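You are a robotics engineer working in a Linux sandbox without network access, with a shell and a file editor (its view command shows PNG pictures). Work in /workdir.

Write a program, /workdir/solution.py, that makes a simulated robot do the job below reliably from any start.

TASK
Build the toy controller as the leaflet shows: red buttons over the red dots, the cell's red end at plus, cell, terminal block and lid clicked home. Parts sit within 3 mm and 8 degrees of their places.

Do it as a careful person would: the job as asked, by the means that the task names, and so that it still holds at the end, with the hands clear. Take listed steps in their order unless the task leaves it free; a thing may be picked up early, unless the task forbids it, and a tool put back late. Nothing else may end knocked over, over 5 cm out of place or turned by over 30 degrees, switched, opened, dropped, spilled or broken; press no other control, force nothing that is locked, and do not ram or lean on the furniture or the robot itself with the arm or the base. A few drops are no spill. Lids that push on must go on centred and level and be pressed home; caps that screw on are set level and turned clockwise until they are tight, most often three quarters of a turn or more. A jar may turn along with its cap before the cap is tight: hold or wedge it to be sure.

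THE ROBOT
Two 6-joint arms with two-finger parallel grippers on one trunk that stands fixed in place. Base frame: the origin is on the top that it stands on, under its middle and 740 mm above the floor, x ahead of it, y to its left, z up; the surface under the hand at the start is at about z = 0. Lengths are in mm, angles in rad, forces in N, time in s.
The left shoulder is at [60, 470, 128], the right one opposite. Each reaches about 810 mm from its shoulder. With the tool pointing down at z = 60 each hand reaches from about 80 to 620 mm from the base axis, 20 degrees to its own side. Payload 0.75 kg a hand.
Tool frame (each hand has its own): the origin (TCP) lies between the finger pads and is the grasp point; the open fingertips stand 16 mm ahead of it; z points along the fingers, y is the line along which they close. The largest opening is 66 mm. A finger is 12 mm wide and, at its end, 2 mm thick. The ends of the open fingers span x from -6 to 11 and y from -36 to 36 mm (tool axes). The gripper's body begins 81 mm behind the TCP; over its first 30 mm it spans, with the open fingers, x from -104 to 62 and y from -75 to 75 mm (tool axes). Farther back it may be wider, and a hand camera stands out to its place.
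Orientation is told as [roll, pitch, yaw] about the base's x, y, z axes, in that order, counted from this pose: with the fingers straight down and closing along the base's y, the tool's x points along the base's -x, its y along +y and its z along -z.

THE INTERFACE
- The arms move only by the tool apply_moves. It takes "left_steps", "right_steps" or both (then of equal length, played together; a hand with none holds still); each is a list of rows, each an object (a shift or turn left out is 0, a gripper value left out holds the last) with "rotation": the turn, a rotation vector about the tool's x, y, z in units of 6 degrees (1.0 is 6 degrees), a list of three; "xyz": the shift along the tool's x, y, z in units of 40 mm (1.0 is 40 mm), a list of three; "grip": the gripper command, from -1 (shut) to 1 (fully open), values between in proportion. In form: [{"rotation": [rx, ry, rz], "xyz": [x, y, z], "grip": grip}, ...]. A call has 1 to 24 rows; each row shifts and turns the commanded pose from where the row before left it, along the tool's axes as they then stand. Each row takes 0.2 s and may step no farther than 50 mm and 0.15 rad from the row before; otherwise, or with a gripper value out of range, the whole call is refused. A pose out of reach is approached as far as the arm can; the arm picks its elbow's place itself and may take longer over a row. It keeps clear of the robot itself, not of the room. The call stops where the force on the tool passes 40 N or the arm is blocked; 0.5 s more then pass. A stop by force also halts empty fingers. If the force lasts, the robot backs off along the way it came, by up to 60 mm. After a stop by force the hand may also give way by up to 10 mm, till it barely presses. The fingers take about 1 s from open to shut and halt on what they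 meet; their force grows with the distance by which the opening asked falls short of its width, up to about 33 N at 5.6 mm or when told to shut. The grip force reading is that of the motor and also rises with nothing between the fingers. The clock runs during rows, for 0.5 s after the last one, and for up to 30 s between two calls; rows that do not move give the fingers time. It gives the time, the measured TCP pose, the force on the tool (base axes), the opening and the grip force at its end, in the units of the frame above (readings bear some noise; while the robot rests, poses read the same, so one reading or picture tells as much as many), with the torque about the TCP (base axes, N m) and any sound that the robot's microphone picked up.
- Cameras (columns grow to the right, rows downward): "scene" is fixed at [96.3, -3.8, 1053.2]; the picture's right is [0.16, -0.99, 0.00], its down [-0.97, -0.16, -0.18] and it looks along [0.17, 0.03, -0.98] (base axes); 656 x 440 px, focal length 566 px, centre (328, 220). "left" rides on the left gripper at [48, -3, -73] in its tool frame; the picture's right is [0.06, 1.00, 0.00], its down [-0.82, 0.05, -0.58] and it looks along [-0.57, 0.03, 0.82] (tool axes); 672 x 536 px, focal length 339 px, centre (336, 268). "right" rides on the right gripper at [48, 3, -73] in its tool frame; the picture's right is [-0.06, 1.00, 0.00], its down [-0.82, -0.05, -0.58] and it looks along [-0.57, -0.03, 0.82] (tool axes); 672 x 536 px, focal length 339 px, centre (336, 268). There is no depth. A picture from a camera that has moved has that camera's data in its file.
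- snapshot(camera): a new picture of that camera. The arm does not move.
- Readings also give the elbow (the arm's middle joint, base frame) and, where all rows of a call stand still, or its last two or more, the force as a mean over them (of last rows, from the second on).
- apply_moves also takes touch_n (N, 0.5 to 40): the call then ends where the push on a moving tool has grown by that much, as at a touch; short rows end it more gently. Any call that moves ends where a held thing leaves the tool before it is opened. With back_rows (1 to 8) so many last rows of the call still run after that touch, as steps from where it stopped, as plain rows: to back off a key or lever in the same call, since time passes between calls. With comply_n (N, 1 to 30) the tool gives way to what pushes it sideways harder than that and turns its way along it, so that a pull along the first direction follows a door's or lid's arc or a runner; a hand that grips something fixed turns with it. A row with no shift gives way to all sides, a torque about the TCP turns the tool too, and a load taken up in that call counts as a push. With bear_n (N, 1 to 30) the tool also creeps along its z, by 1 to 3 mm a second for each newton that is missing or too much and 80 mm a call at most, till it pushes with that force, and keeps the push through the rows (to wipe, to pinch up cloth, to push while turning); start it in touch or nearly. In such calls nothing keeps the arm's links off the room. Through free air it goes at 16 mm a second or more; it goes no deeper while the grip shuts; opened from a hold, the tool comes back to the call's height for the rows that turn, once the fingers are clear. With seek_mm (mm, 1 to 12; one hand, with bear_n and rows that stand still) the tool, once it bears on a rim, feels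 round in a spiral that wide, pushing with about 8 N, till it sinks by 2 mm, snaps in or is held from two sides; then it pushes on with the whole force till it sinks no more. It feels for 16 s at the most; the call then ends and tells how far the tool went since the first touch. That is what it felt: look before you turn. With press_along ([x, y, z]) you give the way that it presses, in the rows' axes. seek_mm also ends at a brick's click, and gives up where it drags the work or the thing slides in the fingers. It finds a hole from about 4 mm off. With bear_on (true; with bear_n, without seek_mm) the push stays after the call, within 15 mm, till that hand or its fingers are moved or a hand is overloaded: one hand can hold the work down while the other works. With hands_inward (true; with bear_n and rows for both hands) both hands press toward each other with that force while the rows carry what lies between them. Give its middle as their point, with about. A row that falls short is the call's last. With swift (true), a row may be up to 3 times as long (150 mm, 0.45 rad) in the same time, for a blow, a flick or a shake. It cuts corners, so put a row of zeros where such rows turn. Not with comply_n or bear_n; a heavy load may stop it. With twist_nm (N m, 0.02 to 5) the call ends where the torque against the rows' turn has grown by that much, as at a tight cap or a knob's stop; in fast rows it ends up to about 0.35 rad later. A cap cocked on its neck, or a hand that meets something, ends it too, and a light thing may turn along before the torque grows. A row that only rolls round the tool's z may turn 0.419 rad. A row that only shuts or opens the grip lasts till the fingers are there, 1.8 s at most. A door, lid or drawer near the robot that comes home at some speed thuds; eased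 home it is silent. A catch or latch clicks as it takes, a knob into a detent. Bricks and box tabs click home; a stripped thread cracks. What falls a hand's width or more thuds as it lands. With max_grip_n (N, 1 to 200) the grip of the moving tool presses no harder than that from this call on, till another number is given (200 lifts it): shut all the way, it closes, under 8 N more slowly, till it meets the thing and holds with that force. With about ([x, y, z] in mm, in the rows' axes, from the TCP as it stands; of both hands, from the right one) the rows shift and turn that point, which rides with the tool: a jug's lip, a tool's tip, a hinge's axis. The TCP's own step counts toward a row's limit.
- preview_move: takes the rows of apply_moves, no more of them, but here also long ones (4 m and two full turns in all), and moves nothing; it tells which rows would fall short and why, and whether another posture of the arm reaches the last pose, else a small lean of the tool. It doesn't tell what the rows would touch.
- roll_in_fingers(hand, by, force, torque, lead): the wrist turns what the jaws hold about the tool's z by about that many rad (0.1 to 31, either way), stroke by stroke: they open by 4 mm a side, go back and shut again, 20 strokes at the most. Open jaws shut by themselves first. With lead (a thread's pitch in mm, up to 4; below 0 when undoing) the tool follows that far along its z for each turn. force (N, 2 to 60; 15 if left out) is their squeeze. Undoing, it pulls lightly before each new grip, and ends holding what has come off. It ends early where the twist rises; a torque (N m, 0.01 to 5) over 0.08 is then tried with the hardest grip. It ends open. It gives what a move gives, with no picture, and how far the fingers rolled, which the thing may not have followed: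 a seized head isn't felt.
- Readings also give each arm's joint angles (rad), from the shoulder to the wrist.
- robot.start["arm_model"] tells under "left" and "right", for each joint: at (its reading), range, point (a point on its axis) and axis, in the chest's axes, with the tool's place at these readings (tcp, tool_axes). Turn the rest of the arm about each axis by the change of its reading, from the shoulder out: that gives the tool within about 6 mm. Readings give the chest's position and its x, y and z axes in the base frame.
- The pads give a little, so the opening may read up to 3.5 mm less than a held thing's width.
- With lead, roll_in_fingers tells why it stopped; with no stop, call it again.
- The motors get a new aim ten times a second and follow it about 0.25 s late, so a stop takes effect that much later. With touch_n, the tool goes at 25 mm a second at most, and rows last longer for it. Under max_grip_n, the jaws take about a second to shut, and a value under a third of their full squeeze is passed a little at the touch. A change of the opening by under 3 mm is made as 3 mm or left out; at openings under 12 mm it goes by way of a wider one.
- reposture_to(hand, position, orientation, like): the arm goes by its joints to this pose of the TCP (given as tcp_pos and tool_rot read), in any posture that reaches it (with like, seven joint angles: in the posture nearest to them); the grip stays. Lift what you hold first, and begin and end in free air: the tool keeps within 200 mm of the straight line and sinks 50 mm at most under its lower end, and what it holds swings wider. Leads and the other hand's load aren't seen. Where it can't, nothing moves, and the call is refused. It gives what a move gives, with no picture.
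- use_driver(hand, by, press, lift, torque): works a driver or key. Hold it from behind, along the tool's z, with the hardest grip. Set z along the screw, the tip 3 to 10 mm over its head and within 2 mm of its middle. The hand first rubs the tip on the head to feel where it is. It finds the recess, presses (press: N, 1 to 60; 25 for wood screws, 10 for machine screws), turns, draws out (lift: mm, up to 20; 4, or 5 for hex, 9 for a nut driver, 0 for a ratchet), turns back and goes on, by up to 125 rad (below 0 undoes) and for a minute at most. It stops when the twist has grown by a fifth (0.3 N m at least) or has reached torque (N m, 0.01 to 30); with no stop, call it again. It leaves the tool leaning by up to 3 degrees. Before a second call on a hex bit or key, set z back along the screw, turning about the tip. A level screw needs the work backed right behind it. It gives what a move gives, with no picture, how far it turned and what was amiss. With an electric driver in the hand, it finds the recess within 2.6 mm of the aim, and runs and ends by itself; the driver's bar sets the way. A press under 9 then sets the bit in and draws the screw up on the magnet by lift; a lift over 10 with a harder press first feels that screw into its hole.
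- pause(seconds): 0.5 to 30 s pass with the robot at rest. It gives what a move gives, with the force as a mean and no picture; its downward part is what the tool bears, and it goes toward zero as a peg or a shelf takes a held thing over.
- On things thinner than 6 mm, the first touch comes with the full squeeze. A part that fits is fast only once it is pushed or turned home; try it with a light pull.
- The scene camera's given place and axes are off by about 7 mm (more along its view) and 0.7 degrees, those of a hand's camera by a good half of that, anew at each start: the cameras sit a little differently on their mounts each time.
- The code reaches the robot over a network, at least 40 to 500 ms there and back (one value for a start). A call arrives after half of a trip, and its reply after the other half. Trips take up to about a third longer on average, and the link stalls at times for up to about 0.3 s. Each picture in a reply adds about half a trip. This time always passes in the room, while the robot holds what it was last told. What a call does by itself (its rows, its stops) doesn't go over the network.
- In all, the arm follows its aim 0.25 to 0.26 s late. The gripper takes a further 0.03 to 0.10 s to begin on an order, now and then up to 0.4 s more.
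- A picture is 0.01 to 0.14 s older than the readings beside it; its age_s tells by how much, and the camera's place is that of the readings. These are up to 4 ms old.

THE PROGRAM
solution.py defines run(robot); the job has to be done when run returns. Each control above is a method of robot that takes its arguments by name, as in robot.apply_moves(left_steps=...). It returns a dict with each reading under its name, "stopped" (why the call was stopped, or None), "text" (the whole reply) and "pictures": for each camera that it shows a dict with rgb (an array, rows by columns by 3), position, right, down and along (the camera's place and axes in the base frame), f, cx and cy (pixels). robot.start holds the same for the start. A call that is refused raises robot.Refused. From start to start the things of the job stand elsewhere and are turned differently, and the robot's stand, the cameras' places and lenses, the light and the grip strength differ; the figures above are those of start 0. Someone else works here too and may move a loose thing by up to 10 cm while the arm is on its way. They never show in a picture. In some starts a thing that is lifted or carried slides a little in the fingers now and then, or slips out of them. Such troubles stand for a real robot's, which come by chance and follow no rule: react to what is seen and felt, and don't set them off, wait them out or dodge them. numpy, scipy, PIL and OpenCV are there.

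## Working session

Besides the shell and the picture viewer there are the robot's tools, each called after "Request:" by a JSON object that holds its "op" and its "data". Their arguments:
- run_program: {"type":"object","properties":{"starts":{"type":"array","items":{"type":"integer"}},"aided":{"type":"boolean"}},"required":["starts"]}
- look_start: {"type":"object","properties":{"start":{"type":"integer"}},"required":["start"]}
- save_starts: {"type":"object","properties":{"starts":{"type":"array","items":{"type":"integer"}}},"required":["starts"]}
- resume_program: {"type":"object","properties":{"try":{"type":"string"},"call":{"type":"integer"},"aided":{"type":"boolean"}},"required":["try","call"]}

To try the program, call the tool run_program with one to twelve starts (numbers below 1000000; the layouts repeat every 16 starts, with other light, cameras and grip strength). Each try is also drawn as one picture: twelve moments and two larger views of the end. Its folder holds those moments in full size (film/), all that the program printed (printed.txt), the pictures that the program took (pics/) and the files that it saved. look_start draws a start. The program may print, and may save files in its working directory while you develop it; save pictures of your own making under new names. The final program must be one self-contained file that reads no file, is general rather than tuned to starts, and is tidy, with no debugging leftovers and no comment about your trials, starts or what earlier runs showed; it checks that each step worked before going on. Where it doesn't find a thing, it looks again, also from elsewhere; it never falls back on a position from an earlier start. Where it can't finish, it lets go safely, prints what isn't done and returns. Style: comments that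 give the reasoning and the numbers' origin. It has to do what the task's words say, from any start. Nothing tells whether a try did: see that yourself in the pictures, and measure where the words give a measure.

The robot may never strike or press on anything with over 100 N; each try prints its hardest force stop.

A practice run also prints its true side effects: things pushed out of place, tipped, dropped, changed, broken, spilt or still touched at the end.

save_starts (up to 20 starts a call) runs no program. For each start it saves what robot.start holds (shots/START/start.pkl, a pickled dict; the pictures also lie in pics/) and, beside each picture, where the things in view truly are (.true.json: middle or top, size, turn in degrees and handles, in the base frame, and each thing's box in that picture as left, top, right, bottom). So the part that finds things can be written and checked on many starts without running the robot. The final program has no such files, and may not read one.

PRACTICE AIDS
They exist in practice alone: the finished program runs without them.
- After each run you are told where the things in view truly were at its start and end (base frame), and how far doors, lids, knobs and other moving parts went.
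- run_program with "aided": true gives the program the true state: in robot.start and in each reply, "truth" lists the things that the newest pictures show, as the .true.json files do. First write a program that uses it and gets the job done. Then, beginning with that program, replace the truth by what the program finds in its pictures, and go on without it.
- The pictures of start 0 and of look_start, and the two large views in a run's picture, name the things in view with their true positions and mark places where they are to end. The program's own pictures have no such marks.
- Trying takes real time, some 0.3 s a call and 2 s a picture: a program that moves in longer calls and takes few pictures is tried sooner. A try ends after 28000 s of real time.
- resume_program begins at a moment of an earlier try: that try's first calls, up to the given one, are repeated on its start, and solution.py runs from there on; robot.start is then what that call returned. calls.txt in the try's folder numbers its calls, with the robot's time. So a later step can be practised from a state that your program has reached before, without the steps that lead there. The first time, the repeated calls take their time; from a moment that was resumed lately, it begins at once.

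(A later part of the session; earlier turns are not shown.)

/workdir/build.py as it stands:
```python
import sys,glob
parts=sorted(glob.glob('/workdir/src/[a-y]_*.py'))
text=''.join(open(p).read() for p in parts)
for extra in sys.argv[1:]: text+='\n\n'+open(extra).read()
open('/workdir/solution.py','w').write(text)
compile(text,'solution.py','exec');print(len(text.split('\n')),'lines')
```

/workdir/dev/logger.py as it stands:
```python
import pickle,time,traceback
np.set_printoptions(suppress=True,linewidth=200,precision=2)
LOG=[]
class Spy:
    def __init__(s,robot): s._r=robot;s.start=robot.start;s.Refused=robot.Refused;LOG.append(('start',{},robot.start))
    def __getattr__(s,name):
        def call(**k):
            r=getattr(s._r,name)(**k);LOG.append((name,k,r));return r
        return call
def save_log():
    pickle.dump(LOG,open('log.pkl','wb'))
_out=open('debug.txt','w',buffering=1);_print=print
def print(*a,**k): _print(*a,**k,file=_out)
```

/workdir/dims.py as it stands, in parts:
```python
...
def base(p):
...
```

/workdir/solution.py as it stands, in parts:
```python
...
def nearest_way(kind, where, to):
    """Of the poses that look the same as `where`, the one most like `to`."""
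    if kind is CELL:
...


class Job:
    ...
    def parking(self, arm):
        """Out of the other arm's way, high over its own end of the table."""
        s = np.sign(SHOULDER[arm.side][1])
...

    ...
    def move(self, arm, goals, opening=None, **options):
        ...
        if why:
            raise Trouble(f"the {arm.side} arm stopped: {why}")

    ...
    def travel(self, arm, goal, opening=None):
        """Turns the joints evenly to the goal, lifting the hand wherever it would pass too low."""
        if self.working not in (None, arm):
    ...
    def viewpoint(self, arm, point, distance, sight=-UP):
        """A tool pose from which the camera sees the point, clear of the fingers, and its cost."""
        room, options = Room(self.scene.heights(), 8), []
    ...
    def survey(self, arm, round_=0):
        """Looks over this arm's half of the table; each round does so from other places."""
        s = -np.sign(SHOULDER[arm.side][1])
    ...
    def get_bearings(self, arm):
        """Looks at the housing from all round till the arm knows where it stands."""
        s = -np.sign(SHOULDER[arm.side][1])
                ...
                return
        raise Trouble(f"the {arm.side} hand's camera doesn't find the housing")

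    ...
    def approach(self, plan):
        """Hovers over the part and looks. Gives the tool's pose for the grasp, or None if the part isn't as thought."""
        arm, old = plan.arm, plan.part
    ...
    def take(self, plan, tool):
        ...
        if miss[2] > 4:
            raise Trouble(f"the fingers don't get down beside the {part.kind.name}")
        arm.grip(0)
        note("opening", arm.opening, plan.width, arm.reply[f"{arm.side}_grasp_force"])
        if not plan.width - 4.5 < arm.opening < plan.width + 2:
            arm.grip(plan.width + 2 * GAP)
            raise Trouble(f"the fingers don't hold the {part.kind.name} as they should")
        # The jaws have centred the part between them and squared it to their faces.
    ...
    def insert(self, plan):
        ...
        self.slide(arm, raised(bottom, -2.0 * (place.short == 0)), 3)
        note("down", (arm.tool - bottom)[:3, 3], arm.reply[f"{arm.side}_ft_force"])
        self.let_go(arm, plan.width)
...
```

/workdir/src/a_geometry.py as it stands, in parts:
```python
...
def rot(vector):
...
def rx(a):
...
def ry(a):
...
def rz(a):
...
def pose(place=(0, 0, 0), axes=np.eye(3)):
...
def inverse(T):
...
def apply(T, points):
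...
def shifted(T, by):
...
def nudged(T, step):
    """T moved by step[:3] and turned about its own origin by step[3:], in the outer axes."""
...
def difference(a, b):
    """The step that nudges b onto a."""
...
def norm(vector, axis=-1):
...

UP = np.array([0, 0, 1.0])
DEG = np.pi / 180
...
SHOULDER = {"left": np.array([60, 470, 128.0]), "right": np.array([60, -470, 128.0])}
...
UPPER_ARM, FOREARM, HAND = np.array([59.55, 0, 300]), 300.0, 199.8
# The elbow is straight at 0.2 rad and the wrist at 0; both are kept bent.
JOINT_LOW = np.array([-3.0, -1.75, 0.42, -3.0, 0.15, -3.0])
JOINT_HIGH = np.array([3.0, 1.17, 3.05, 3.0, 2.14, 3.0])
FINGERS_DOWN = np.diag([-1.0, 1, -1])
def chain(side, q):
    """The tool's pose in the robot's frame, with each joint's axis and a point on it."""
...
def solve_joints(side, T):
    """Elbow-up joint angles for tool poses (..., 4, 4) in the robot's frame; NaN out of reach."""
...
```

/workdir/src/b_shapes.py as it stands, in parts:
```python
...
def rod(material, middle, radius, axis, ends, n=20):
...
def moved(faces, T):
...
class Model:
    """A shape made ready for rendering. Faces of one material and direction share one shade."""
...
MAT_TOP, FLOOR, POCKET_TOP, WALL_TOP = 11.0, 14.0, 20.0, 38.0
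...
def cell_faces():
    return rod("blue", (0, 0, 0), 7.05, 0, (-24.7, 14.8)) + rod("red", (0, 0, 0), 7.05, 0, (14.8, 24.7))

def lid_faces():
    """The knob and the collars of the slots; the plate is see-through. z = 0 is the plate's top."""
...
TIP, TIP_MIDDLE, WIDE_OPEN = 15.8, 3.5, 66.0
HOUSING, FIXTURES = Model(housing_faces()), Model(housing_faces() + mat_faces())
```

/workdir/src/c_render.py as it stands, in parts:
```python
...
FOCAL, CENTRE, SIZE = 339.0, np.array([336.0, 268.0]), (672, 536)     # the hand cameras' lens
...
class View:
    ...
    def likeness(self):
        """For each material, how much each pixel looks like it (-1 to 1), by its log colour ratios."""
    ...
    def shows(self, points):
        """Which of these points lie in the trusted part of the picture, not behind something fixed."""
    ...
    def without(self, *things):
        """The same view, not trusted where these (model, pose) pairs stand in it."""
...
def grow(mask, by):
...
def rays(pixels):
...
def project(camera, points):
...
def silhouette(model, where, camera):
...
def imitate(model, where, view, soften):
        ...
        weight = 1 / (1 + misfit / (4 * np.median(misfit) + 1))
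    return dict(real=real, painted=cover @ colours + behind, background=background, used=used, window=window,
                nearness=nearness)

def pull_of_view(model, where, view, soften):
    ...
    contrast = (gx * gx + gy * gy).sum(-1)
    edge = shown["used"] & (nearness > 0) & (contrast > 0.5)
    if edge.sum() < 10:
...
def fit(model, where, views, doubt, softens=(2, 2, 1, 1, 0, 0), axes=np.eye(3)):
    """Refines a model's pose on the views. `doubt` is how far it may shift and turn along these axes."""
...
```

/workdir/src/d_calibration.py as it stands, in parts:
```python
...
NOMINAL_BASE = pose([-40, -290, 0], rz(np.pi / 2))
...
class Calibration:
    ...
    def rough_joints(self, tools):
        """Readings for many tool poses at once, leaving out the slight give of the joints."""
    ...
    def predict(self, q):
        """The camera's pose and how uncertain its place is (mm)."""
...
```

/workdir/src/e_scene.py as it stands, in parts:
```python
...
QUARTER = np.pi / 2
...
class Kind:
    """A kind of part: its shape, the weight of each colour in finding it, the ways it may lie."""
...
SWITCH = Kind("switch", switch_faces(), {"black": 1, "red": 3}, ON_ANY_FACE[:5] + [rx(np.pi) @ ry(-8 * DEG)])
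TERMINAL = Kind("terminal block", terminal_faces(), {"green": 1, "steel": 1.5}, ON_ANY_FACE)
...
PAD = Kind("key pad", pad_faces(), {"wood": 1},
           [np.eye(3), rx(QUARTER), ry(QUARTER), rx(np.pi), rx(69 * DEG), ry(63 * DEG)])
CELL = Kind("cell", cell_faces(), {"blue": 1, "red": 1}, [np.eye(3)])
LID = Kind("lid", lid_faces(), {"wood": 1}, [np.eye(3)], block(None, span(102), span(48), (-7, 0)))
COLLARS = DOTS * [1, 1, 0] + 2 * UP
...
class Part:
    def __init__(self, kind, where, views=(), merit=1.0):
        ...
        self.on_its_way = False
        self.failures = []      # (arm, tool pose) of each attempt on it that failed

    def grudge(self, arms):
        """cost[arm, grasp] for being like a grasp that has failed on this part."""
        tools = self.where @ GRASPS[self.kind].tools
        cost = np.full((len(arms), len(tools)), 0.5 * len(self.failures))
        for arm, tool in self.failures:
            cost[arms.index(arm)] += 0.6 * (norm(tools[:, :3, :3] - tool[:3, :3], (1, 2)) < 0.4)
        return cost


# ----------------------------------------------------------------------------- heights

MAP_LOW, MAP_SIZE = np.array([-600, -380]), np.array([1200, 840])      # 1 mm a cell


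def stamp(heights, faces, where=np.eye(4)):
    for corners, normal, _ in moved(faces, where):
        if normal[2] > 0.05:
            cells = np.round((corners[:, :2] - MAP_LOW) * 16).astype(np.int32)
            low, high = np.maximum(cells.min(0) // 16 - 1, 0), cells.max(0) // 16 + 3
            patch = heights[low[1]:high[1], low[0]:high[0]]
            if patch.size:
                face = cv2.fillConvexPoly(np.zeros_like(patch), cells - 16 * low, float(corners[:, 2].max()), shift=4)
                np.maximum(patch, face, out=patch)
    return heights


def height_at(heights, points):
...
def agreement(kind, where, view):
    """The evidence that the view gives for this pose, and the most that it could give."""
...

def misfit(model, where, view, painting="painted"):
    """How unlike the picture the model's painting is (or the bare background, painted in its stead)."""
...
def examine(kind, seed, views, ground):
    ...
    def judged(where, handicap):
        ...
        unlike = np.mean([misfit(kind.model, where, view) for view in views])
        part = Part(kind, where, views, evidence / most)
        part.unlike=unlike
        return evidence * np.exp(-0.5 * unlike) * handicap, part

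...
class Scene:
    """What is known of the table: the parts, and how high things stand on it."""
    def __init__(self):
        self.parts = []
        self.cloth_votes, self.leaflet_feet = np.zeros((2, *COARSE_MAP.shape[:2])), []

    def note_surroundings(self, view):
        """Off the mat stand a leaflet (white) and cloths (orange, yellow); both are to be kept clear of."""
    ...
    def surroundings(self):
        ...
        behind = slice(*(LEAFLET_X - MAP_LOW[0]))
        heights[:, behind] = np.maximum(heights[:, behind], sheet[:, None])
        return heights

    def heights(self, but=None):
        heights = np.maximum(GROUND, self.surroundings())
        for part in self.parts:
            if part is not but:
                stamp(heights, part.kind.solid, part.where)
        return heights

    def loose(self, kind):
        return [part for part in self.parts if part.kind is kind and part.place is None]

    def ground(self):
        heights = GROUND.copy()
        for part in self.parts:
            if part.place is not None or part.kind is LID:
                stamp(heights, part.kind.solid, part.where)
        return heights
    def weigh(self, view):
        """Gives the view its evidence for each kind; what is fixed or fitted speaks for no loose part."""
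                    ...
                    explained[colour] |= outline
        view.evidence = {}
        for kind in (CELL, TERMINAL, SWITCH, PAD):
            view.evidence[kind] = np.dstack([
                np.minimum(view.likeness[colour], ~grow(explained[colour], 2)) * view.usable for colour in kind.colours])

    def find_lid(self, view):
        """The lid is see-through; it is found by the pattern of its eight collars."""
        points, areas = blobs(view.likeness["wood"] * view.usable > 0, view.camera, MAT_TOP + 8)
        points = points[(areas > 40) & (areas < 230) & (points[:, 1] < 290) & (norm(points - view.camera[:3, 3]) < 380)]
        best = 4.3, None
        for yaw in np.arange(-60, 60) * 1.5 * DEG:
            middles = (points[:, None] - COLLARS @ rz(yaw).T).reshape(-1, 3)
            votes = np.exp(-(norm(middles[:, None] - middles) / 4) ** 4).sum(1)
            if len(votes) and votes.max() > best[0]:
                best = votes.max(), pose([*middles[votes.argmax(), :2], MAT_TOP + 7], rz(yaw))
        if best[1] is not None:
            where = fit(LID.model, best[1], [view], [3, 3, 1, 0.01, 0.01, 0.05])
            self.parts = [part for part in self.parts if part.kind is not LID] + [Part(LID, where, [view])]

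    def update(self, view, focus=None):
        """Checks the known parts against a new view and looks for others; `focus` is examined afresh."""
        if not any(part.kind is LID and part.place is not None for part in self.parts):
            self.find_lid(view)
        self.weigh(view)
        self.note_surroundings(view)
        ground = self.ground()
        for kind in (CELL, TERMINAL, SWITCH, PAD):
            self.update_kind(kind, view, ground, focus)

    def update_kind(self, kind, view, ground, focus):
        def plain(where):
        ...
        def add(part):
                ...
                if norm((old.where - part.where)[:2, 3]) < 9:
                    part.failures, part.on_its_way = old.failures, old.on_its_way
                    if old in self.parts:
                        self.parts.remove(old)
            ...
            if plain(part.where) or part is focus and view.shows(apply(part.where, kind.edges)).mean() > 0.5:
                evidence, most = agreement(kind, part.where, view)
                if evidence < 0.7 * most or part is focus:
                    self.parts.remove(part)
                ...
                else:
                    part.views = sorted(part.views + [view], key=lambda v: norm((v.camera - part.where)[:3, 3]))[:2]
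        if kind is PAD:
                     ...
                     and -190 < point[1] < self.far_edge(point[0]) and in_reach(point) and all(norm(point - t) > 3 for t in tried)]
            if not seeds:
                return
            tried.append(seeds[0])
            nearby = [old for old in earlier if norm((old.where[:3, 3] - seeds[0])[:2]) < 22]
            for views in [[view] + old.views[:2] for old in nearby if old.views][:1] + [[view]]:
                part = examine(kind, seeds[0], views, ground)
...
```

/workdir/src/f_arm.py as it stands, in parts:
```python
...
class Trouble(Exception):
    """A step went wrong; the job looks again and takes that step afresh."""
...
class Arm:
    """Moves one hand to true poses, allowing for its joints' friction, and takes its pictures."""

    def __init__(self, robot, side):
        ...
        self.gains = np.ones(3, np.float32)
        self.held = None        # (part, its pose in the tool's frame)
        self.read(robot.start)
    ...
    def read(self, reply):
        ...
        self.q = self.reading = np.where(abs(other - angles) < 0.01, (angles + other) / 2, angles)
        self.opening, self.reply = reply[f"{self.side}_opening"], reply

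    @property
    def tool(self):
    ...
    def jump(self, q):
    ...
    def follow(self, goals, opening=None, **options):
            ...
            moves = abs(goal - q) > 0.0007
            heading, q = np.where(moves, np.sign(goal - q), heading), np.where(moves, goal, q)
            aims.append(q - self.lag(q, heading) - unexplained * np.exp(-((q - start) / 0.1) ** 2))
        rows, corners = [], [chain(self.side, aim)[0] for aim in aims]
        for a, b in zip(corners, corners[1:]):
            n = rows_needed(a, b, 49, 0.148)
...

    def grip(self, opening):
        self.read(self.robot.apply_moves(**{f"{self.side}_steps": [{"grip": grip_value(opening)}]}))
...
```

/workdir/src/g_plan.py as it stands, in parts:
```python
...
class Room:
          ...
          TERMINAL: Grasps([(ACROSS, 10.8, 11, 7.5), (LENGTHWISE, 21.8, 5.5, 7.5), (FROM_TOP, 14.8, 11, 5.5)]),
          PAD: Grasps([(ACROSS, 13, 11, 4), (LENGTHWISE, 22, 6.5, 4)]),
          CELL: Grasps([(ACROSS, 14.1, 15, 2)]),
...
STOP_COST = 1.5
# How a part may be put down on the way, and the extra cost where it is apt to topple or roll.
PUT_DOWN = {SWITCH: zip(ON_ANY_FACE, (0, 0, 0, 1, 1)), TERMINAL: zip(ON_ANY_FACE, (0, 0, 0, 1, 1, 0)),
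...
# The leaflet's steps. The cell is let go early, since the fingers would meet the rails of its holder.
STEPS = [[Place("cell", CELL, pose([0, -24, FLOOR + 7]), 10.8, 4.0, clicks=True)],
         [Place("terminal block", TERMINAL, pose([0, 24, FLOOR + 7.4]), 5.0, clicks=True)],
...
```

View /tmp/m.png

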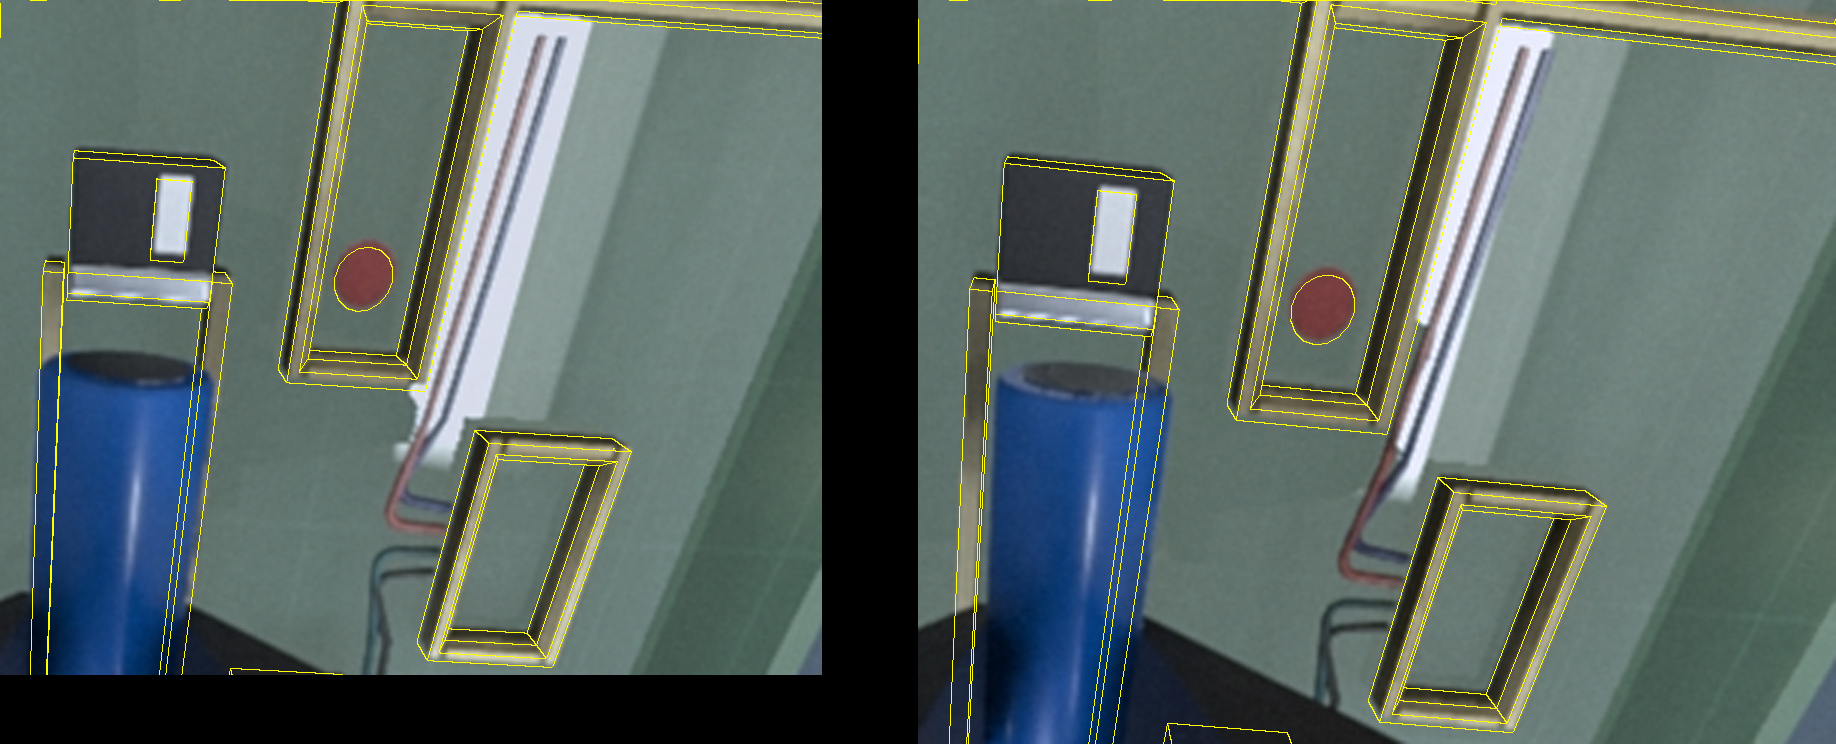

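```bash
cd /workdir; cp -r src src_ctx3; python3 - <<'E'
import re
def sub(f,a,b,n=1):
    t=open(f).read();assert t.count(a)>=1,(f,a);open(f,'w').write(t.replace(a,b) if n==0 else t.replace(a,b,n))
sub('src/a_geometry.py','''# The elbow is straight at 0.2 rad and the wrist at 0; both are kept bent.
JOINT_LOW = np.array([-3.0, -1.75, 0.42, -3.0, 0.15, -3.0])
JOINT_HIGH = np.array([3.0, 1.17, 3.05, 3.0, 2.14, 3.0])''','''# The elbow is straight at 0.2 rad and the wrist at 0; both are kept bent. The waist stops short of
# the camera post between the shoulders.
JOINT_LOW = np.array([-1.5, -1.75, 0.42, -3.0, 0.15, -3.0])
JOINT_HIGH = np.array([1.5, 1.17, 3.05, 3.0, 2.14, 3.0])''')
sub('src/a_geometry.py','''UP = np.array''','''def unit(vector):
    return vector / norm(vector)[..., None]


UP = np.array''')
sub('src/b_shapes.py','''    return rod("blue", (0, 0, 0), 7.05, 0, (-24.7, 14.8)) + rod("red", (0, 0, 0), 7.05, 0, (14.8, 24.7))''',
'''    faces = rod("blue", (0, 0, 0), 7.05, 0, (-24.7, 14.8)) + rod("red", (0, 0, 0), 7.05, 0, (14.8, 24.7))
    return faces + spot("metal", (-24.9, 0, 0), 5.6, 0, -1, 16)''')
sub('src/c_render.py','''    return dict(real=real, painted=cover @ colours + behind, background=background, used=used, window=window,
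                nearness=nearness)''','''    # The facets that stand for a round side have no edges in the real picture.
    materials = np.array(model.materials)[present]
    smooth = np.max([cover[..., materials == material].sum(-1) for material in ("blue", "red", "white")], 0) > 0.97
    return dict(real=real, painted=cover @ colours + behind, background=background, used=used, window=window,
                nearness=nearness, smooth=smooth)''')
sub('src/c_render.py','''edge = shown["used"] & (nearness > 0) & (contrast > 0.5)''','''edge = shown["used"] & ~shown["smooth"] & (nearness > 0) & (contrast > 0.5)''')

# ---- scene
f='src/e_scene.py'
sub(f,'''LID = Kind("lid", lid_faces(), {"wood": 1}''','''LID = Kind("lid", lid_faces(), {"wood": 1, "white": 0.5}''')
sub(f,'''        self.failures = []      # (arm, tool pose) of each attempt on it that failed
''','''        self.failures = []      # (arm, tool pose) of each attempt on it that failed
        self.inspections = 0

    def best_views(self, *more):
        """Up to three of its views: the nearest, then those that add most by their direction."""
        views = self.views + list(more)
        lines = np.array([view.camera[:3, 3] for view in views]).reshape(-1, 3) - self.where[:3, 3]
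        novelty, chosen = np.ones(len(views)), []
        for _ in range(min(3, len(views))):
            k = np.argmax(novelty / norm(lines))
            chosen.append(views[k])
            novelty = np.minimum(novelty, norm(unit(lines) - unit(lines[k])))
        return chosen

    def wanted_sight(self):
        """A direction in which the part should yet be seen before its pose is trusted, or None."""
        if self.kind is LID or self.inspections >= 3:
            return None
        lines = np.array([view.camera[:3, 3] for view in self.views]).reshape(-1, 3) - self.where[:3, 3]
        if self.kind is TERMINAL:       # only its screws and its holes tell which way round it lies
            for axis in (self.where[:3, 2], -self.where[:3, 1]):
                if not (abs(lines @ axis) / norm(lines) ** 2 > 0.5 / 210).any():
                    return -unit(axis * np.sign(axis[2] + 0.3) * (-1) ** self.inspections * [1, 1, 0] + UP)
        if len(lines) < 2 or self.merit < 0.7:
            sights = np.array([rz(k + 0.4 * self.inspections) @ [0.57, 0, -0.82] for k in range(6)])
            return sights[np.argmin((-unit(lines) @ sights.T).max(0, initial=-1))]
        return None
''')
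sub(f,'''        part = Part(kind, where, views, evidence / most)
        part.unlike=unlike
        return evidence * np.exp(-0.5 * unlike) * handicap, part''','''        return evidence * np.exp(-0.5 * unlike) * handicap, Part(kind, where, views, evidence / most)''')
sub(f,'''def misfit(model''','''def merit_of(kind, where, view):
    return np.divide(*agreement(kind, where, view))


def misfit(model''')
sub(f,'''        self.parts = []
''','''        self.parts = []
        self.missed = []        # (kind, spot) where a part was last known before it went missing
        self.post = NOMINAL_BASE[:2, 3]
''')
sub(f,'''        heights[:, behind] = np.maximum(heights[:, behind], sheet[:, None])
        return heights''','''        heights[:, behind] = np.maximum(heights[:, behind], sheet[:, None])
        return cv2.circle(heights, (self.post - MAP_LOW).astype(int).tolist(), 50, 400, -1)''')
sub(f,'''        for part in self.parts:
            if part.place is not None or part.kind is LID:
                outline = silhouette(part.kind.model, part.where, view.camera)
                for colour in part.kind.colours:
                    explained[colour] |= outline
        view.evidence = {}
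        for kind in (CELL, TERMINAL, SWITCH, PAD):
            view.evidence[kind] = np.dstack([
                np.minimum(view.likeness[colour], ~grow(explained[colour], 2)) * view.usable for colour in kind.colours])

    def find_lid(self, view):
        """The lid is see-through; it is found by the pattern of its eight collars."""
''','''        view.evidence = {}
        for kind in (LID, CELL, TERMINAL, SWITCH, PAD):
            view.evidence[kind] = np.dstack([
                np.minimum(view.likeness[colour], ~grow(explained[colour], 2)) * view.usable for colour in kind.colours])
            if kind is LID:
                for part in self.parts:
                    if part.place is not None or part.kind is LID:
                        for colour in part.kind.colours:
                            explained[colour] |= silhouette(part.kind.model, part.where, view.camera)

    def find_lid(self, view, focus):
        """The lid is see-through; it is found by the pattern of its eight collars."""
        for lid in self.loose(LID):
            seen = view.shows(apply(lid.where, COLLARS)).sum() * (norm((lid.where - view.camera)[:3, 3]) < 330)
            if seen < 5 and lid is not focus:
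                return
            self.parts.remove(lid)
            slack = 1 + 9 * (lid.where[2, 3] > WALL_TOP)        # on the housing it may lie askew
            where = fit(LID.model, lid.where, [view], [3, 3, 0.3 * slack, 0.003 * slack, 0.003 * slack, 0.05], (3, 2, 2, 1, 1, 0))
            if merit_of(LID, where, view) > 0.5:
                self.parts.append(Part(LID, where, [view]))
                self.parts[-1].failures = lid.failures
                return
            self.missed.append((LID, lid.where[:3, 3]))
''')
sub(f,'''            where = fit(LID.model, best[1], [view], [3, 3, 1, 0.01, 0.01, 0.05])
            self.parts = [part for part in self.parts if part.kind is not LID] + [Part(LID, where, [view])]
''','''            where = fit(LID.model, best[1], [view], [3, 3, 0.3, 0.003, 0.003, 0.05])
            if merit_of(LID, where, view) > 0.5:
                self.parts.append(Part(LID, where, [view]))
''')
sub(f,'''        if not any(part.kind is LID and part.place is not None for part in self.parts):
            self.find_lid(view)
        self.weigh(view)
''','''        self.weigh(view)
        if not any(part.kind is LID and part.place is not None for part in self.parts):
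            self.find_lid(view, focus)
            self.weigh(view)
''')
sub(f,'''            self.update_kind(kind, view, ground, focus)
''','''            self.update_kind(kind, view, ground, focus)
        del view.likeness       # views are kept, and this is most of their bulk
''')
sub(f,'''                    part.failures, part.on_its_way = old.failures, old.on_its_way
''','''                    part.failures, part.on_its_way, part.inspections = old.failures, old.on_its_way, old.inspections
''')
sub(f,'''                evidence, most = agreement(kind, part.where, view)
                if evidence < 0.7 * most or part is focus:''','''                if merit_of(kind, part.where, view) < 0.7 or part is focus:''')
sub(f,'''part.views = sorted(part.views + [view], key=lambda v: norm((v.camera - part.where)[:3, 3]))[:2]''','''part.views = part.best_views(view)''')
sub(f,'''            if not seeds:
                return
''','''            if not seeds:
                break
''')
sub(f,'''[[view] + old.views[:2] for old''','''[[view] + old.best_views() for old''')
t=open(f).read()+'''        self.missed += [(kind, old.where[:3, 3]) for old in earlier
                        if all(norm((old.where - part.where)[:2, 3]) > 22 for part in self.loose(kind))]
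'''
open(f,'w').write(t)

# ---- arm
f='src/f_arm.py'
sub(f,'''        self.held = None        # (part, its pose in the tool's frame)''','''        self.held = None''')
sub(f,'''            heading, q = np.where(moves, np.sign(goal - q), heading), np.where(moves, goal, q)
''','''            heading, q = np.where(moves, np.sign(goal - q), heading), np.where(moves, goal, q)
            # What the lag's model missed stays much the same while a joint goes on a little the same way.
            unexplained = unexplained * (heading == self.heading)
''')
sub(f,'''    def grip(self, opening):''','''    def rise(self, mm):
        """Goes straight up from wherever the robot's own aim is."""
        up = chain(self.side, self.q)[0][2, :3]
        self.read(self.robot.apply_moves(**{f"{self.side}_steps": [{"xyz": (up * mm / 4 / 40).tolist()}] * 4}))
        self.in_step = False

    def push(self, newtons):
        """Bears straight down with this force. Tells whether something clicked."""
        down = -chain(self.side, self.q)[0][2, :3]
        self.read(self.robot.apply_moves(**{f"{self.side}_steps": [{}] * 10}, bear_n=newtons, press_along=down.tolist()))
        self.aim, self.heading, self.in_step = self.q, np.zeros(6), False

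    def grip(self, opening):''')
sub(f,'''        """Bears straight down with this force. Tells whether something clicked."""''','''        """Bears straight down with this force."""''')
sub(f,'''        self.opening, self.reply = reply[f"{self.side}_opening"], reply
''','''        self.opening, self.reply = reply[f"{self.side}_opening"], reply
        self.clicks += "click" in reply["text"]
''')
sub(f,'''        self.held = None''','''        self.held, self.clicks = None, 0''')

# ---- plan
f='src/g_plan.py'
sub(f,'''PAD: Grasps([(ACROSS, 13, 11, 4), (LENGTHWISE, 22, 6.5, 4)]),''','''PAD: Grasps([(ACROSS, 13, 11, 4), (LENGTHWISE, 22, 6.5, 4), (shifted(FROM_TOP, -6 * UP), 20, 5, 2)]),''')
sub(f,'''pose([0, -24, FLOOR + 7]), 10.8, 4.0''','''pose([0, -24, FLOOR + 7]), 12.0, 3.0''')
E
cat > src/h_job.py <<'E'


# ----------------------------------------------------------------------------- the job

def nearest_way(kind, where, to):
    """Of the poses that look the same as `where`, the one most like `to`."""
    if kind is CELL:
        local = where[:3, :3].T @ to[:3, 2]
        return where @ pose(axes=rx(np.arctan2(-local[1], local[2])))
    ways = [where] + [where @ pose(axes=rz(np.pi))] * (kind in (LID, PAD))
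    return min(ways, key=lambda way: norm(difference(way, to)[3:]))


def apart_in_view(model, a, b, view):
    """How far two poses of a model lie apart across the line of sight (mm, root mean square)."""
    gaps = project(view.camera, apply(a, model.points)) - project(view.camera, apply(b, model.points))
    return np.sqrt((gaps ** 2).sum(1).mean()) / FOCAL * norm((a - view.camera)[:3, 3])


FINGERTIPS = pose([TIP_MIDDLE, 0, TIP])
FIXED = 1e-4        # the doubt of what a fit must leave alone


class Hold:
    """A part in the fingers, with its pose in the tool's frame."""

    def __init__(self, part, in_hand, width):
        self.part, self.in_hand, self.width = part, in_hand, width


class Job:
    def __init__(self, robot):
        self.robot, self.scene = robot, Scene()
        self.arms = [Arm(robot, side) for side in SHOULDER]
        self.working = None
        self.lid = LID_SEAT

    # ------------------------------------------------------------------------- getting about

    def parking(self, arm):
        """Out of the other arm's way, high over its own end of the table."""
        s = np.sign(SHOULDER[arm.side][1])
        return solve_joints(arm.side, pose([300, 400 * s, 150], rz(-0.28 * s) @ FINGERS_DOWN))

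    def park(self):
        if self.working:
            self.travel(self.working, self.working.calibration.tool(self.parking(self.working)))
            self.working = None

    def move(self, arm, goals, opening=None, **options):
        why = arm.follow(goals, opening, **options)
        if arm.held and arm.opening < arm.held.width / 3:
            raise Trouble(f"the {arm.held.part.kind.name} has left the fingers")
        if why:
            raise Trouble(f"the {arm.side} arm stopped: {why}")

    def slide(self, arm, goal, mm=8, opening=None):
        self.move(arm, arm.straight(arm.tool, goal, mm), opening)

    def travel(self, arm, goal, opening=None):
        """Turns the joints evenly to the goal, lifting the hand wherever it would pass too low."""
        if self.working not in (None, arm):
            self.park()
        self.working = arm
        if not arm.in_step:
            arm.jump(arm.q)
        start, end = arm.q, arm.joints(goal)
        n = int(max(abs(end - start).max() / 0.12, norm((goal - arm.tool)[:3, 3]) / 38)) + 1
        path = np.array([arm.calibration.tool(start + (end - start) * k / n) for k in range(n + 1)])
        room = Room(self.scene.heights(), 8)
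        clear = room.clearance(path, max(arm.opening, opening or 0), 0)
        if arm.held:
            clear = np.minimum(clear, room.over(path, apply(arm.held.in_hand, arm.held.part.kind.edges), room.for_fingers))
        # A short hop needs no more room than it has at its ends.
        lifts = np.clip((20 if n > 2 else min(20, clear[0], clear[-1])) - clear, 0, 150)
        lifts = np.max([np.r_[lifts[1:], 0], lifts, np.r_[0, lifts[:-1]]], 0)
        lifts = (lifts - 12 * abs(np.arange(n + 1) - np.arange(n + 1)[:, None])).max(1)
        poses = [raised(T, lift) for T, lift in zip(path[:-1], lifts)][int(lifts[0] < 2):]
        poses += [raised(goal, lift) for lift in np.arange(lifts[-1], 2, -12)]
        goals = [np.clip(q, JOINT_LOW - 0.1, JOINT_HIGH + 0.03) for q in map(arm.calibration.joints, poses) if np.isfinite(q).all()]
        # The last row is short, so that the soft arm doesn't swing past its goal.
        self.move(arm, goals + [end + 0.2 * (([start] + goals)[-1] - end), end], opening)

    # ------------------------------------------------------------------------- looking

    def viewpoint(self, arm, point, distance, sight):
        """A tool pose from which the camera sees the point, clear of the fingers, and its cost."""
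        room, options = Room(self.scene.heights(), 8), []
        axes = np.array([rz(k * 15 * DEG) @ ry(pitch * DEG) @ FINGERS_DOWN for k in range(24) for pitch in range(-45, 46, 15)])
        for share, row in itertools.product((1, 0.8, 1.2), (140, 60, 210)):
            line = axes @ arm.calibration.eye[:3, :3] @ unit(rays([(CENTRE[0], row)])[0])
            tools = np.tile(np.eye(4), (len(axes), 1, 1))
            tools[:, :3, :3], tools[:, :3, 3] = axes, point - share * distance * line - axes @ arm.calibration.eye[:3, 3]
            turning = np.nan_to_num(abs(arm.calibration.rough_joints(tools) - arm.q).max(1))
            cost = strain(arm, tools) + 0.4 * turning + 2 * abs(share - 1) + abs(row - 140) / 200
            cost += (4 if distance > 200 else 20) * (1 - line @ sight)
            cost[room.clearance(tools, WIDE_OPEN, 0) < 25] = np.inf
            options.append((cost.min(), tools[cost.argmin()]))
        return min(options, key=lambda option: option[0])

    def look_at(self, arms, point, distance, sight=-UP, focus=None):
        options = [(*self.viewpoint(arm, np.array(point, float), distance, sight), arm) for arm in arms]
        cost, tool, arm = min(options, key=lambda option: option[0] + (option[2] is not self.working))
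        if np.isfinite(cost):
            self.travel(arm, tool, WIDE_OPEN)
            view = arm.look()
            if view.doubt < 4:
                self.scene.update(view, focus)

    def get_bearings(self, arm):
        """Looks at the housing from all round till the arm knows where it stands."""
        s = -np.sign(SHOULDER[arm.side][1])
        for k in range(12):
            self.look_at([arm], [s * (20 + 50 * (k % 2)), 20 * (k % 3) - 10 * (k // 3), 15], 250 - 12 * (k // 2))
            if len(arm.calibration.sightings) >= 2:
                self.scene.post = arm.calibration.base[:2, 3]
                return
        raise Trouble(f"the {arm.side} hand's camera doesn't find the housing")

    def survey(self, arm, round_=0, till=None):
        """Looks over this arm's half of the table; each round does so from other places."""
        s = -np.sign(SHOULDER[arm.side][1])
        shift = rz(2.4 * round_) @ [40.0 * min(round_, 1), 0, 0]
        for x, y in ((150, -80), (320, -70), (330, 60), (180, 50), (310, 180), (170, 190), (20, 170), (20, -70)):
            if not (till and self.scene.loose(till)):
                self.look_at([arm], np.array([s * x, y, 15]) + shift, 250 - 20 * (round_ % 3), rot(shift / 150) @ -UP)

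    def search(self, kind, round_):
        """Looks for a part of this kind: first round where one went missing, then everywhere."""
        spots = [spot for missed, spot in self.scene.missed if missed is kind][-2:]
        self.scene.missed = [entry for entry in self.scene.missed if entry[0] is not kind]
        for spot, k in itertools.product(spots[::-1], range(4)):
            if not self.scene.loose(kind):
                self.look_at(self.arms, spot * [1, 1, 0] + rz(2.1 * k) @ [60 * (k > 0), 0, 15], 230)
        for arm in self.arms[::-1 if kind is PAD else 1]:
            self.survey(arm, round_, kind)

    # ------------------------------------------------------------------------- taking and putting

    def choose(self, places):
        kind = places[0].kind
        rooms = {part: Room(self.scene.heights(part)) for part in self.scene.loose(kind)}
        plans = [plan_carry(part, places, self.arms, room, False) for part, room in rooms.items()]
        for plan in plans:
            plan.cost += 2 * max(0, 0.8 - plan.part.merit) + 0.3 * (plan.arm is not self.working)
        if min(plan.cost for plan in plans) > 2.8:
            def handiness(part):
                taking = grasp_costs(kind, [part.where], self.arms, rooms[part], 0.3)[0] + part.grudge(self.arms)
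                return taking.min() + 2 * (part.where[2, 2] < 0.7) + 2 * max(0, 0.8 - part.merit) - 2 * part.on_its_way
            part = min(rooms, key=handiness)
            plans.append(plan_carry(part, places, self.arms, rooms[part], True))
        return min(plans, key=lambda plan: plan.cost)

    def approach(self, plan):
        """Hovers over the part and looks. Gives the tool's pose for the grasp, or None if the part isn't as thought."""
        arm, old = plan.arm, plan.part
        self.travel(arm, raised(old.where @ plan.tool, HOVER), plan.width + 2 * GAP + 8)
        self.scene.update(arm.look(), old)
        for part in self.scene.loose(old.kind):
            where = nearest_way(old.kind, part.where, old.where)
            change = difference(where, old.where)
            if part is not old and norm(change[:3]) < 9 and norm(change[3:]) < 12 * DEG:
                part.where, plan.part = where, part
                tool = where @ plan.tool
                if Room(self.scene.heights(part)).clearance(tool[None], plan.width)[0] > -1.5:
                    return tool
        old.failures.append((arm, old.where @ plan.tool))
        return None

    def take(self, plan, tool):
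        arm, part = plan.arm, plan.part
        part.failures.append((arm, tool))       # struck out once the part has been set down well
        # The fingers come in along the faces that they are to hold.
        way_in = UP - tool[:3, 1] * tool[2, 1]
        over = shifted(tool, 22 * way_in)
        self.move(arm, arm.straight(arm.tool, over, 12) + arm.straight(over, shifted(tool, 9 * way_in), 7), plan.width + 2 * GAP)
        self.slide(arm, tool, 3.1)
        miss = (arm.tool @ FINGERTIPS - tool @ FINGERTIPS)[:3, 3]
        note("take", part.kind.name, miss)
        if 1.2 < miss[2] < 4:
            self.slide(arm, raised(arm.tool, -miss[2]), 1)
        elif miss[2] >= 4:
            raise Trouble(f"the fingers don't get down beside the {part.kind.name}")
        arm.grip(0)
        note("opening", arm.opening, plan.width, arm.reply[f"{arm.side}_grasp_force"])
        if not plan.width - 4.5 < arm.opening < plan.width + 2:
            arm.grip(min(WIDE_OPEN, max(arm.opening, plan.width) + 2 * GAP))
            raise Trouble(f"the fingers don't hold the {part.kind.name} as they should")
        # The jaws have centred the part and squared it to their faces. It still lies on the ground,
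        # which gives the depth that a single picture can't.
        view = arm.look()
        y = arm.tool[:3, 1]
        where = nudged(part.where, np.r_[y * ((arm.tool @ inverse(plan.tool) - part.where)[:3, 3] @ y),
                                         np.cross(tool[:3, 1], y)])
        where = fit(part.kind.model, where, [view], [2, 2, FIXED, FIXED, FIXED, 0.03], (3, 2, 2, 1, 1, 0, 0))
        note("at grasp", difference(inverse(arm.tool) @ where, inverse(plan.tool)) * [1, 1, 1, 57, 57, 57], misfit(part.kind.model, where, view))
        self.scene.parts.remove(part)
        arm.held = Hold(part, inverse(arm.tool) @ where, plan.width)
        self.see_held(arm, view)
        self.slide(arm, shifted(arm.tool, 24 * way_in), 8)

    def see_held(self, arm, view):
        """The held part's pose. It is measured afresh if the picture shows that it has slid."""
        model, expected = arm.held.part.kind.model, arm.tool @ arm.held.in_hand
        where = fit(model, expected, [view], [3, 0.5, 3, 0.02, 0.2, 0.02], (4, 3, 2, 2, 1, 1, 1, 0, 0), arm.tool[:3, :3])
        apart = apart_in_view(model, where, expected, view)
        note("held", difference(inverse(arm.tool) @ where, arm.held.in_hand) * [1, 1, 1, 57, 57, 57], apart, misfit(model, where, view))
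        if apart < 0.45:
            return expected
        where = fit(model, where, [view], [3, 0.5, 3, 0.02, 0.2, 0.02], (5, 4, 3, 2, 2, 1, 1, 0, 0), arm.tool[:3, :3])
        arm.held.in_hand = inverse(arm.tool) @ where
        return where

    def let_go(self, arm):
        part, width = arm.held.part, arm.held.width
        part.where, part.views, part.inspections = arm.tool @ arm.held.in_hand, [], 0
        self.scene.parts.append(part)
        arm.held = None
        arm.grip(width + 2 * GAP)
        if arm.in_step:
            self.slide(arm, raised(arm.tool, HOVER), 12)
        else:
            arm.rise(HOVER)

    def put_down(self, arm, where):
        part = arm.held.part
        self.travel(arm, raised(where, 22) @ inverse(arm.held.in_hand))
        self.see_held(arm, arm.look())
        goal = where @ inverse(arm.held.in_hand)
        self.slide(arm, raised(goal, 7), 8)
        self.slide(arm, raised(goal, -0.5), 2.6)
        note("put down", (arm.tool @ arm.held.in_hand - where)[:3, 3])
        self.let_go(arm)
        part.where, part.on_its_way = where, True
        self.scene.update(arm.look(), part)

    # ------------------------------------------------------------------------- fitting

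    def seat_in_view(self, place, view, where):
        """Where the view shows the place's seat to be, going by the walls round it. Its part is at `where`."""
        on_lid = place.kind is PAD
        model, frame, seen = (LID.model, LID_SEAT, self.lid) if on_lid else (HOUSING, np.eye(4), np.eye(4))
        middle = place.seat[:3, 3] * [1, 1, 0] + UP * (0 if on_lid else POCKET_TOP)
        near = [face for face in model.faces if norm(face[0].mean(0) - middle) < 48 or place.kind is LID]
        hiding = [(part.kind.model, part.where) for part in self.scene.parts if part.place and (part.kind is PAD) == on_lid]
        found = fit(Model(moved(near, pose(-middle))), seen @ pose(middle), [view.without((place.kind.model, where), *hiding)],
                    [0.7, 0.7, FIXED, FIXED, FIXED, 0.002], (2, 1, 1, 0))
        note("fixture", difference(found, seen @ pose(middle)) * [1, 1, 1, 57, 57, 57], view.doubt)
        return nearest_way(place.kind, found @ pose(-middle) @ inverse(frame) @ place.seat, where)

    def sight_held(self, arm, place):
        """Takes a picture and gives the poses of the held part and of its seat."""
        view = arm.look()
        where = self.see_held(arm, view)
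        return where, self.seat_in_view(place, view, where)

    def line_up(self, arm, place):
        """Brings the part to just over the rim of its place. Gives how high it then is over its seat.

        Friction makes small corrections erratic. So each try backs off and comes down with every
        joint going the same way as before; the arm then errs alike, and the error can be trimmed off.
        """
        where, seat = self.sight_held(arm, place)
        edges = place.kind.edges
        foot = edges[edges[:, 2] < edges[:, 2].min() + 0.3]
        tool = raised(seat, place.depth + 2.5) @ inverse(arm.held.in_hand)
        back = arm.joints(raised(tool, 8)) - arm.joints(tool)
        back, trim = np.copysign(np.maximum(abs(back), 0.008), back), np.zeros(6)
        for k in range(6):
            goal = arm.joints(tool) + trim
            self.move(arm, [goal + share * back for share in (1.2, 1, 0.6, 0.3, 0.1, 0)])
            where, seat = self.sight_held(arm, place)
            gaps = apply(where, foot) - apply(seat, foot)
            note("align", k, difference(where, seat) * [1, 1, 1, 57, 57, 57], abs(gaps[:, :2]).max())
            if abs(gaps[:, :2]).max() < 0.5 + 0.1 * k and np.ptp(gaps[:, 2]) < 1.5:
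                break
            trim += (arm.joints(tool) - arm.q) * (0.9 if k == 0 else 0.6)
            tool = raised(seat, place.depth + 2.5) @ inverse(arm.held.in_hand)
        return (where - seat)[2, 3]

    def insert(self, plan):
        arm, part, place = plan.arm, plan.part, plan.place
        high = max(place.depth + 12, WALL_TOP + 6 - place.seat[2, 3] - part.kind.edges[:, 2].min())
        self.travel(arm, raised(plan.goal, high - place.short) @ inverse(arm.held.in_hand))
        clicks = arm.clicks
        for _ in range(4):
            height = self.line_up(arm, place)
            self.slide(arm, raised(arm.tool, -height + (place.short if place.kind is PAD else -1.5)), 2)
            where, seat = self.sight_held(arm, place)
            error = difference(where, seat)
            note("down", error * [1, 1, 1, 57, 57, 57], arm.reply[f"{arm.side}_ft_force"], arm.clicks - clicks)
            if error[2] < max(place.short + 2, place.depth / 2) and norm(error[3:]) < 5 * DEG:
                break
            self.slide(arm, raised(arm.tool, place.depth + 8), 6)
        else:
            raise Trouble(f"the {part.kind.name} doesn't go into its place")
        if place.clicks and part.kind is not CELL:
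            for force in (8, 14, 20, 26, 30):
                if arm.clicks == clicks:
                    arm.push(force)
                    note("push", force, difference(arm.tool @ arm.held.in_hand, seat) * [1, 1, 1, 57, 57, 57], arm.clicks - clicks)
        self.let_go(arm)
        part.where = seat
        self.check_seat(arm, part, place)
        if place.clicks and arm.clicks == clicks:
            self.press(part)
            self.check_seat(self.working, part, place)
        if part.kind is LID:
            self.lid = nearest_way(LID, part.where, LID_SEAT)

    def check_seat(self, arm, part, place):
        view = arm.look()
        seat = self.seat_in_view(place, view, part.where)
        where = fit(part.kind.model, seat, [view], [1, 1, 3, 0.1, 0.1, 0.05], (4, 3, 2, 2, 1, 1, 0))
        self.scene.weigh(view)
        note("RESULT", place.name, difference(where, seat) * [1, 1, 1, 57, 57, 57], apart_in_view(part.kind.model, where, seat, view), misfit(part.kind.model, where, view), merit_of(part.kind, where, view))
        part.where, part.place = where, place

    def press(self, part):
        """Presses on the middle of the part's top with the shut fingers till it clicks."""
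        top = part.where[:3, 3] + UP * part.kind.model.points[:, 2].max()
        # The tips' long side lies across the part, where it can't slip off a round back.
        tools = np.array([pose(top, rz(s * QUARTER) @ FINGERS_DOWN) @ inverse(FINGERTIPS) for s in (-1, 1)])
        costs = [strain(arm, tools) + 0.3 * (arm is not self.working) for arm in self.arms]
        a, k = np.unravel_index(np.argmin(costs), (2, 2))
        arm, tool, clicks = self.arms[a], tools[k], self.arms[a].clicks
        self.travel(arm, raised(tool, 12), 0)
        arm.look()
        self.slide(arm, tool, 3)
        for force in (8, 14, 20, 26, 30):
            if arm.clicks == clicks:
                arm.push(force)
                note("PRESS", force, difference(arm.tool @ FINGERTIPS, tool @ FINGERTIPS) * [1, 1, 1, 57, 57, 57], arm.clicks - clicks)
        arm.rise(HOVER)
        arm.grip(40)

    # ------------------------------------------------------------------------- the whole

    def recover(self):
        """After trouble: lifts the hand clear, puts back what it still holds, and looks at the spot."""
        arm = self.working
        if arm is None:
            return
        spot = (arm.tool @ FINGERTIPS)[:3, 3]
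        if arm.held and arm.opening < arm.held.width / 3:
            self.scene.missed.append((arm.held.part.kind, spot))
            arm.held = None
        if spot[2] < 80:
            arm.rise(40)
        if arm.held:
            self.put_down(arm, arm.held.part.where)
        self.look_at(self.arms, spot * [1, 1, 0] + 15 * UP, 210)

    def advance(self, places, attempt):
        """Does the next thing toward filling one of these places."""
        kind = places[0].kind
        if not self.scene.loose(kind):
            return self.search(kind, attempt + 1)
        plan = self.choose(places)
        part, sight = plan.part, plan.part.wanted_sight()
        note("PLAN", kind.name, part.where[:3, 3], part.where[2, :3], part.merit, plan.arm.side, plan.place and plan.place.name, plan.cost, sight, plan.arm.reply["t"])
        if sight is not None or not np.isfinite(plan.cost):
            part.inspections += 1
            return self.look_at(self.arms, part.where[:3, 3], 160, -UP if sight is None else sight, part)
        tool = self.approach(plan)
        if tool is not None:
            self.take(plan, tool)
            if plan.place:
                self.insert(plan)
            else:
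                plan.part.failures.clear()
                self.put_down(plan.arm, plan.goal)

    def open_places(self, step):
        return [place for place in step if not any(part.place is place for part in self.scene.parts)]

    def work(self):
        for arm in self.arms:
            arm.find_fingertips([self.robot.start["pictures"][arm.side]["rgb"]])
            arm.jump(self.parking(arm))
        for arm in self.arms[::-1]:
            self.get_bearings(arm)
            self.survey(arm)
        note("found", [sum(p.kind is kind for p in self.scene.parts) for kind in (CELL, TERMINAL, SWITCH, LID, PAD)])
        for step in STEPS:
            troubled = False
            for attempt in range(10 * len(step) + 12):
                try:
                    if troubled:
                        self.recover()
                    troubled = False
                    if not self.open_places(step):
                        break
                    self.advance(self.open_places(step), attempt)
                except Trouble as trouble:
                    note("TROUBLE", trouble)
                    troubled = True
        self.park()
E
cat > dev/run.py <<'E'
def note(*a): print(*[round(float(x),2) if isinstance(x,(float,np.floating)) else x for x in a])
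_look=Arm.look
def look(self):
    n=len(self.calibration.sightings);pred=self.calibration.predict(self.reading)[0];v=_look(self);good=len(self.calibration.sightings)>n
    print('   look #%d'%sum(e[0]=='snapshot' for e in LOG),self.side,'grid' if good else 'NOGRID',difference(v.camera,pred)[:3],'call',sum(e[0] not in('view','start') for e in LOG),'cpu %.0f'%time.process_time())
    LOG.append(('view',dict(side=self.side,tag=('look',),camera=v.camera,gains=self.gains,good=good,opening=self.opening,eye=self.calibration.eye,base=self.calibration.base,q=self.q,held=self.held and (self.held.part.kind.name,self.held.in_hand)),{}))
    if len(LOG)%40<2: save_log()
    return v
Arm.look=look
_read=Arm.read
def read(self,reply):
    odd=[l for l in reply['text'].split('\n') if not l.startswith(('left_','right_','chest','t:','left joints','right joints'))]
    if odd and reply.get('t',0)>0: print('   TEXT',' | '.join(odd)[:250])
    _read(self,reply)
Arm.read=read
import os
START=int(os.getcwd().split('start')[-1]) if 'start' in os.getcwd() else -1
def run(robot):
    t0=time.time()
    try: Job(Spy(robot)).work()
    except Exception: traceback.print_exc();traceback.print_exc(file=_out)
    save_log();print('END');_print('wall %.0f cpu %.0f'%(time.time()-t0,time.process_time()))
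E
cat > dev/short.py <<'E'
S=list(STEPS)
STEPS[:]={0:[S[0],S[1]],9:[S[0],S[1]],1:[S[2],S[4]],3:[S[3],S[4]],4:[S[4],S[5]],8:[S[4],S[6]]}[START]
E
export OMP_NUM_THREADS=1 OPENBLAS_NUM_THREADS=1; cat t20.py; time python3 t20.py /tmp/m.png 0 7 | tail -n 30
```

```text
exec(open('slib.py').read())
def sheet(parts,size=150):
    ims=[]
    for p in parts:
        v=min(p.views,key=lambda v:norm((v.camera-p.where)[:3,3]));c=project(v.camera,p.where[:3,3]);r=int(1.5*p.kind.radius*FOCAL/apply(inverse(v.camera),p.where[:3,3])[2])
        win=(max(0,int(c[0])-r),max(0,int(c[1])-r),min(672,int(c[0])+r),min(536,int(c[1])+r));s=4
        im=outline(zoom(v.rgb,win,s,1.7 if p.kind is SWITCH else 1.1),p.kind.model,inverse(v.camera)@p.where,s,win)
        im=cv2.resize(im,(size,size),interpolation=cv2.INTER_AREA);cv2.putText(im,'%.2f %.2f %d'%(p.merit,getattr(p,'unlike',0),len(p.views)),(2,10),0,.36,(0,255,255));ims.append(im)
    return ims
def detect(k):
    V=survey(k);sc=Scene();t0=time.process_time()
    for v in V:
        if v.good and v.tag[0]=='survey': sc.update(v)
    t1=time.process_time()
    for v in V:
        if v.good and v.tag[0]=='close':
            near=[p for p in sc.parts if norm((p.where[:3,3]-v.tag[2])[:2])<20]
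            sc.update(v,near[0] if near else None)
    print(k,[len(sc.loose(K)) for K in(CELL,TERMINAL,SWITCH,LID,PAD)],'%.0f+%.0fs'%(t1-t0,time.process_time()-t1),[(p.kind.name[:3],int(np.arccos(min(1,p.where[2,2]))/DEG),p.where[:3,3].round().astype(int).tolist()) for p in sc.parts if p.where[2,2]<.99],flush=True)
    return sc
if __name__=='__main__':
    ks=[int(a) for a in sys.argv[2:]];ims=[]
    for k in ks:
        sc=detect(k);P=sorted([p for p in sc.parts if p.kind is not LID],key=lambda p:p.kind.name);row=sheet(P,100)[:19];ims+=row+[np.zeros((100,100,3),np.uint8)]*(19-len(row))
        H=sc.heights();cv2.imwrite('v/h%d.png'%k,cv2.applyColorMap(np.clip(np.sqrt(H[::-1]/270)*255,0,255).astype(np.uint8),cv2.COLORMAP_TURBO)[60:700]);0
        pickle.dump((sc.cloth_votes,sc.leaflet_feet),open('v/surr%d.pkl'%k,'wb'));pickle.dump([(p.kind.name,p.where) for p in sc.parts],open('v/scene%d.pkl'%k,'wb'))
    mont(ims,sys.argv[1],19)
0 [1, 1, 8, 1, 8] 18+11s [('ter', 90, [-157, -18, 16]), ('swi', 89, [-360, 30, 5])]
7 [1, 1, 8, 1, 8] 17+2s [('ter', 89, [-164, 213, 17]), ('key', 89, [366, -33, 7]), ('key', 177, [252, 134, 14])]
real	0m50.155s
user	0m48.276s
sys	0m1.806s
```

```bash
cd /workdir; python3 build.py dev/logger.py dev/run.py dev/short.py
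```

```text
1872 lines
```

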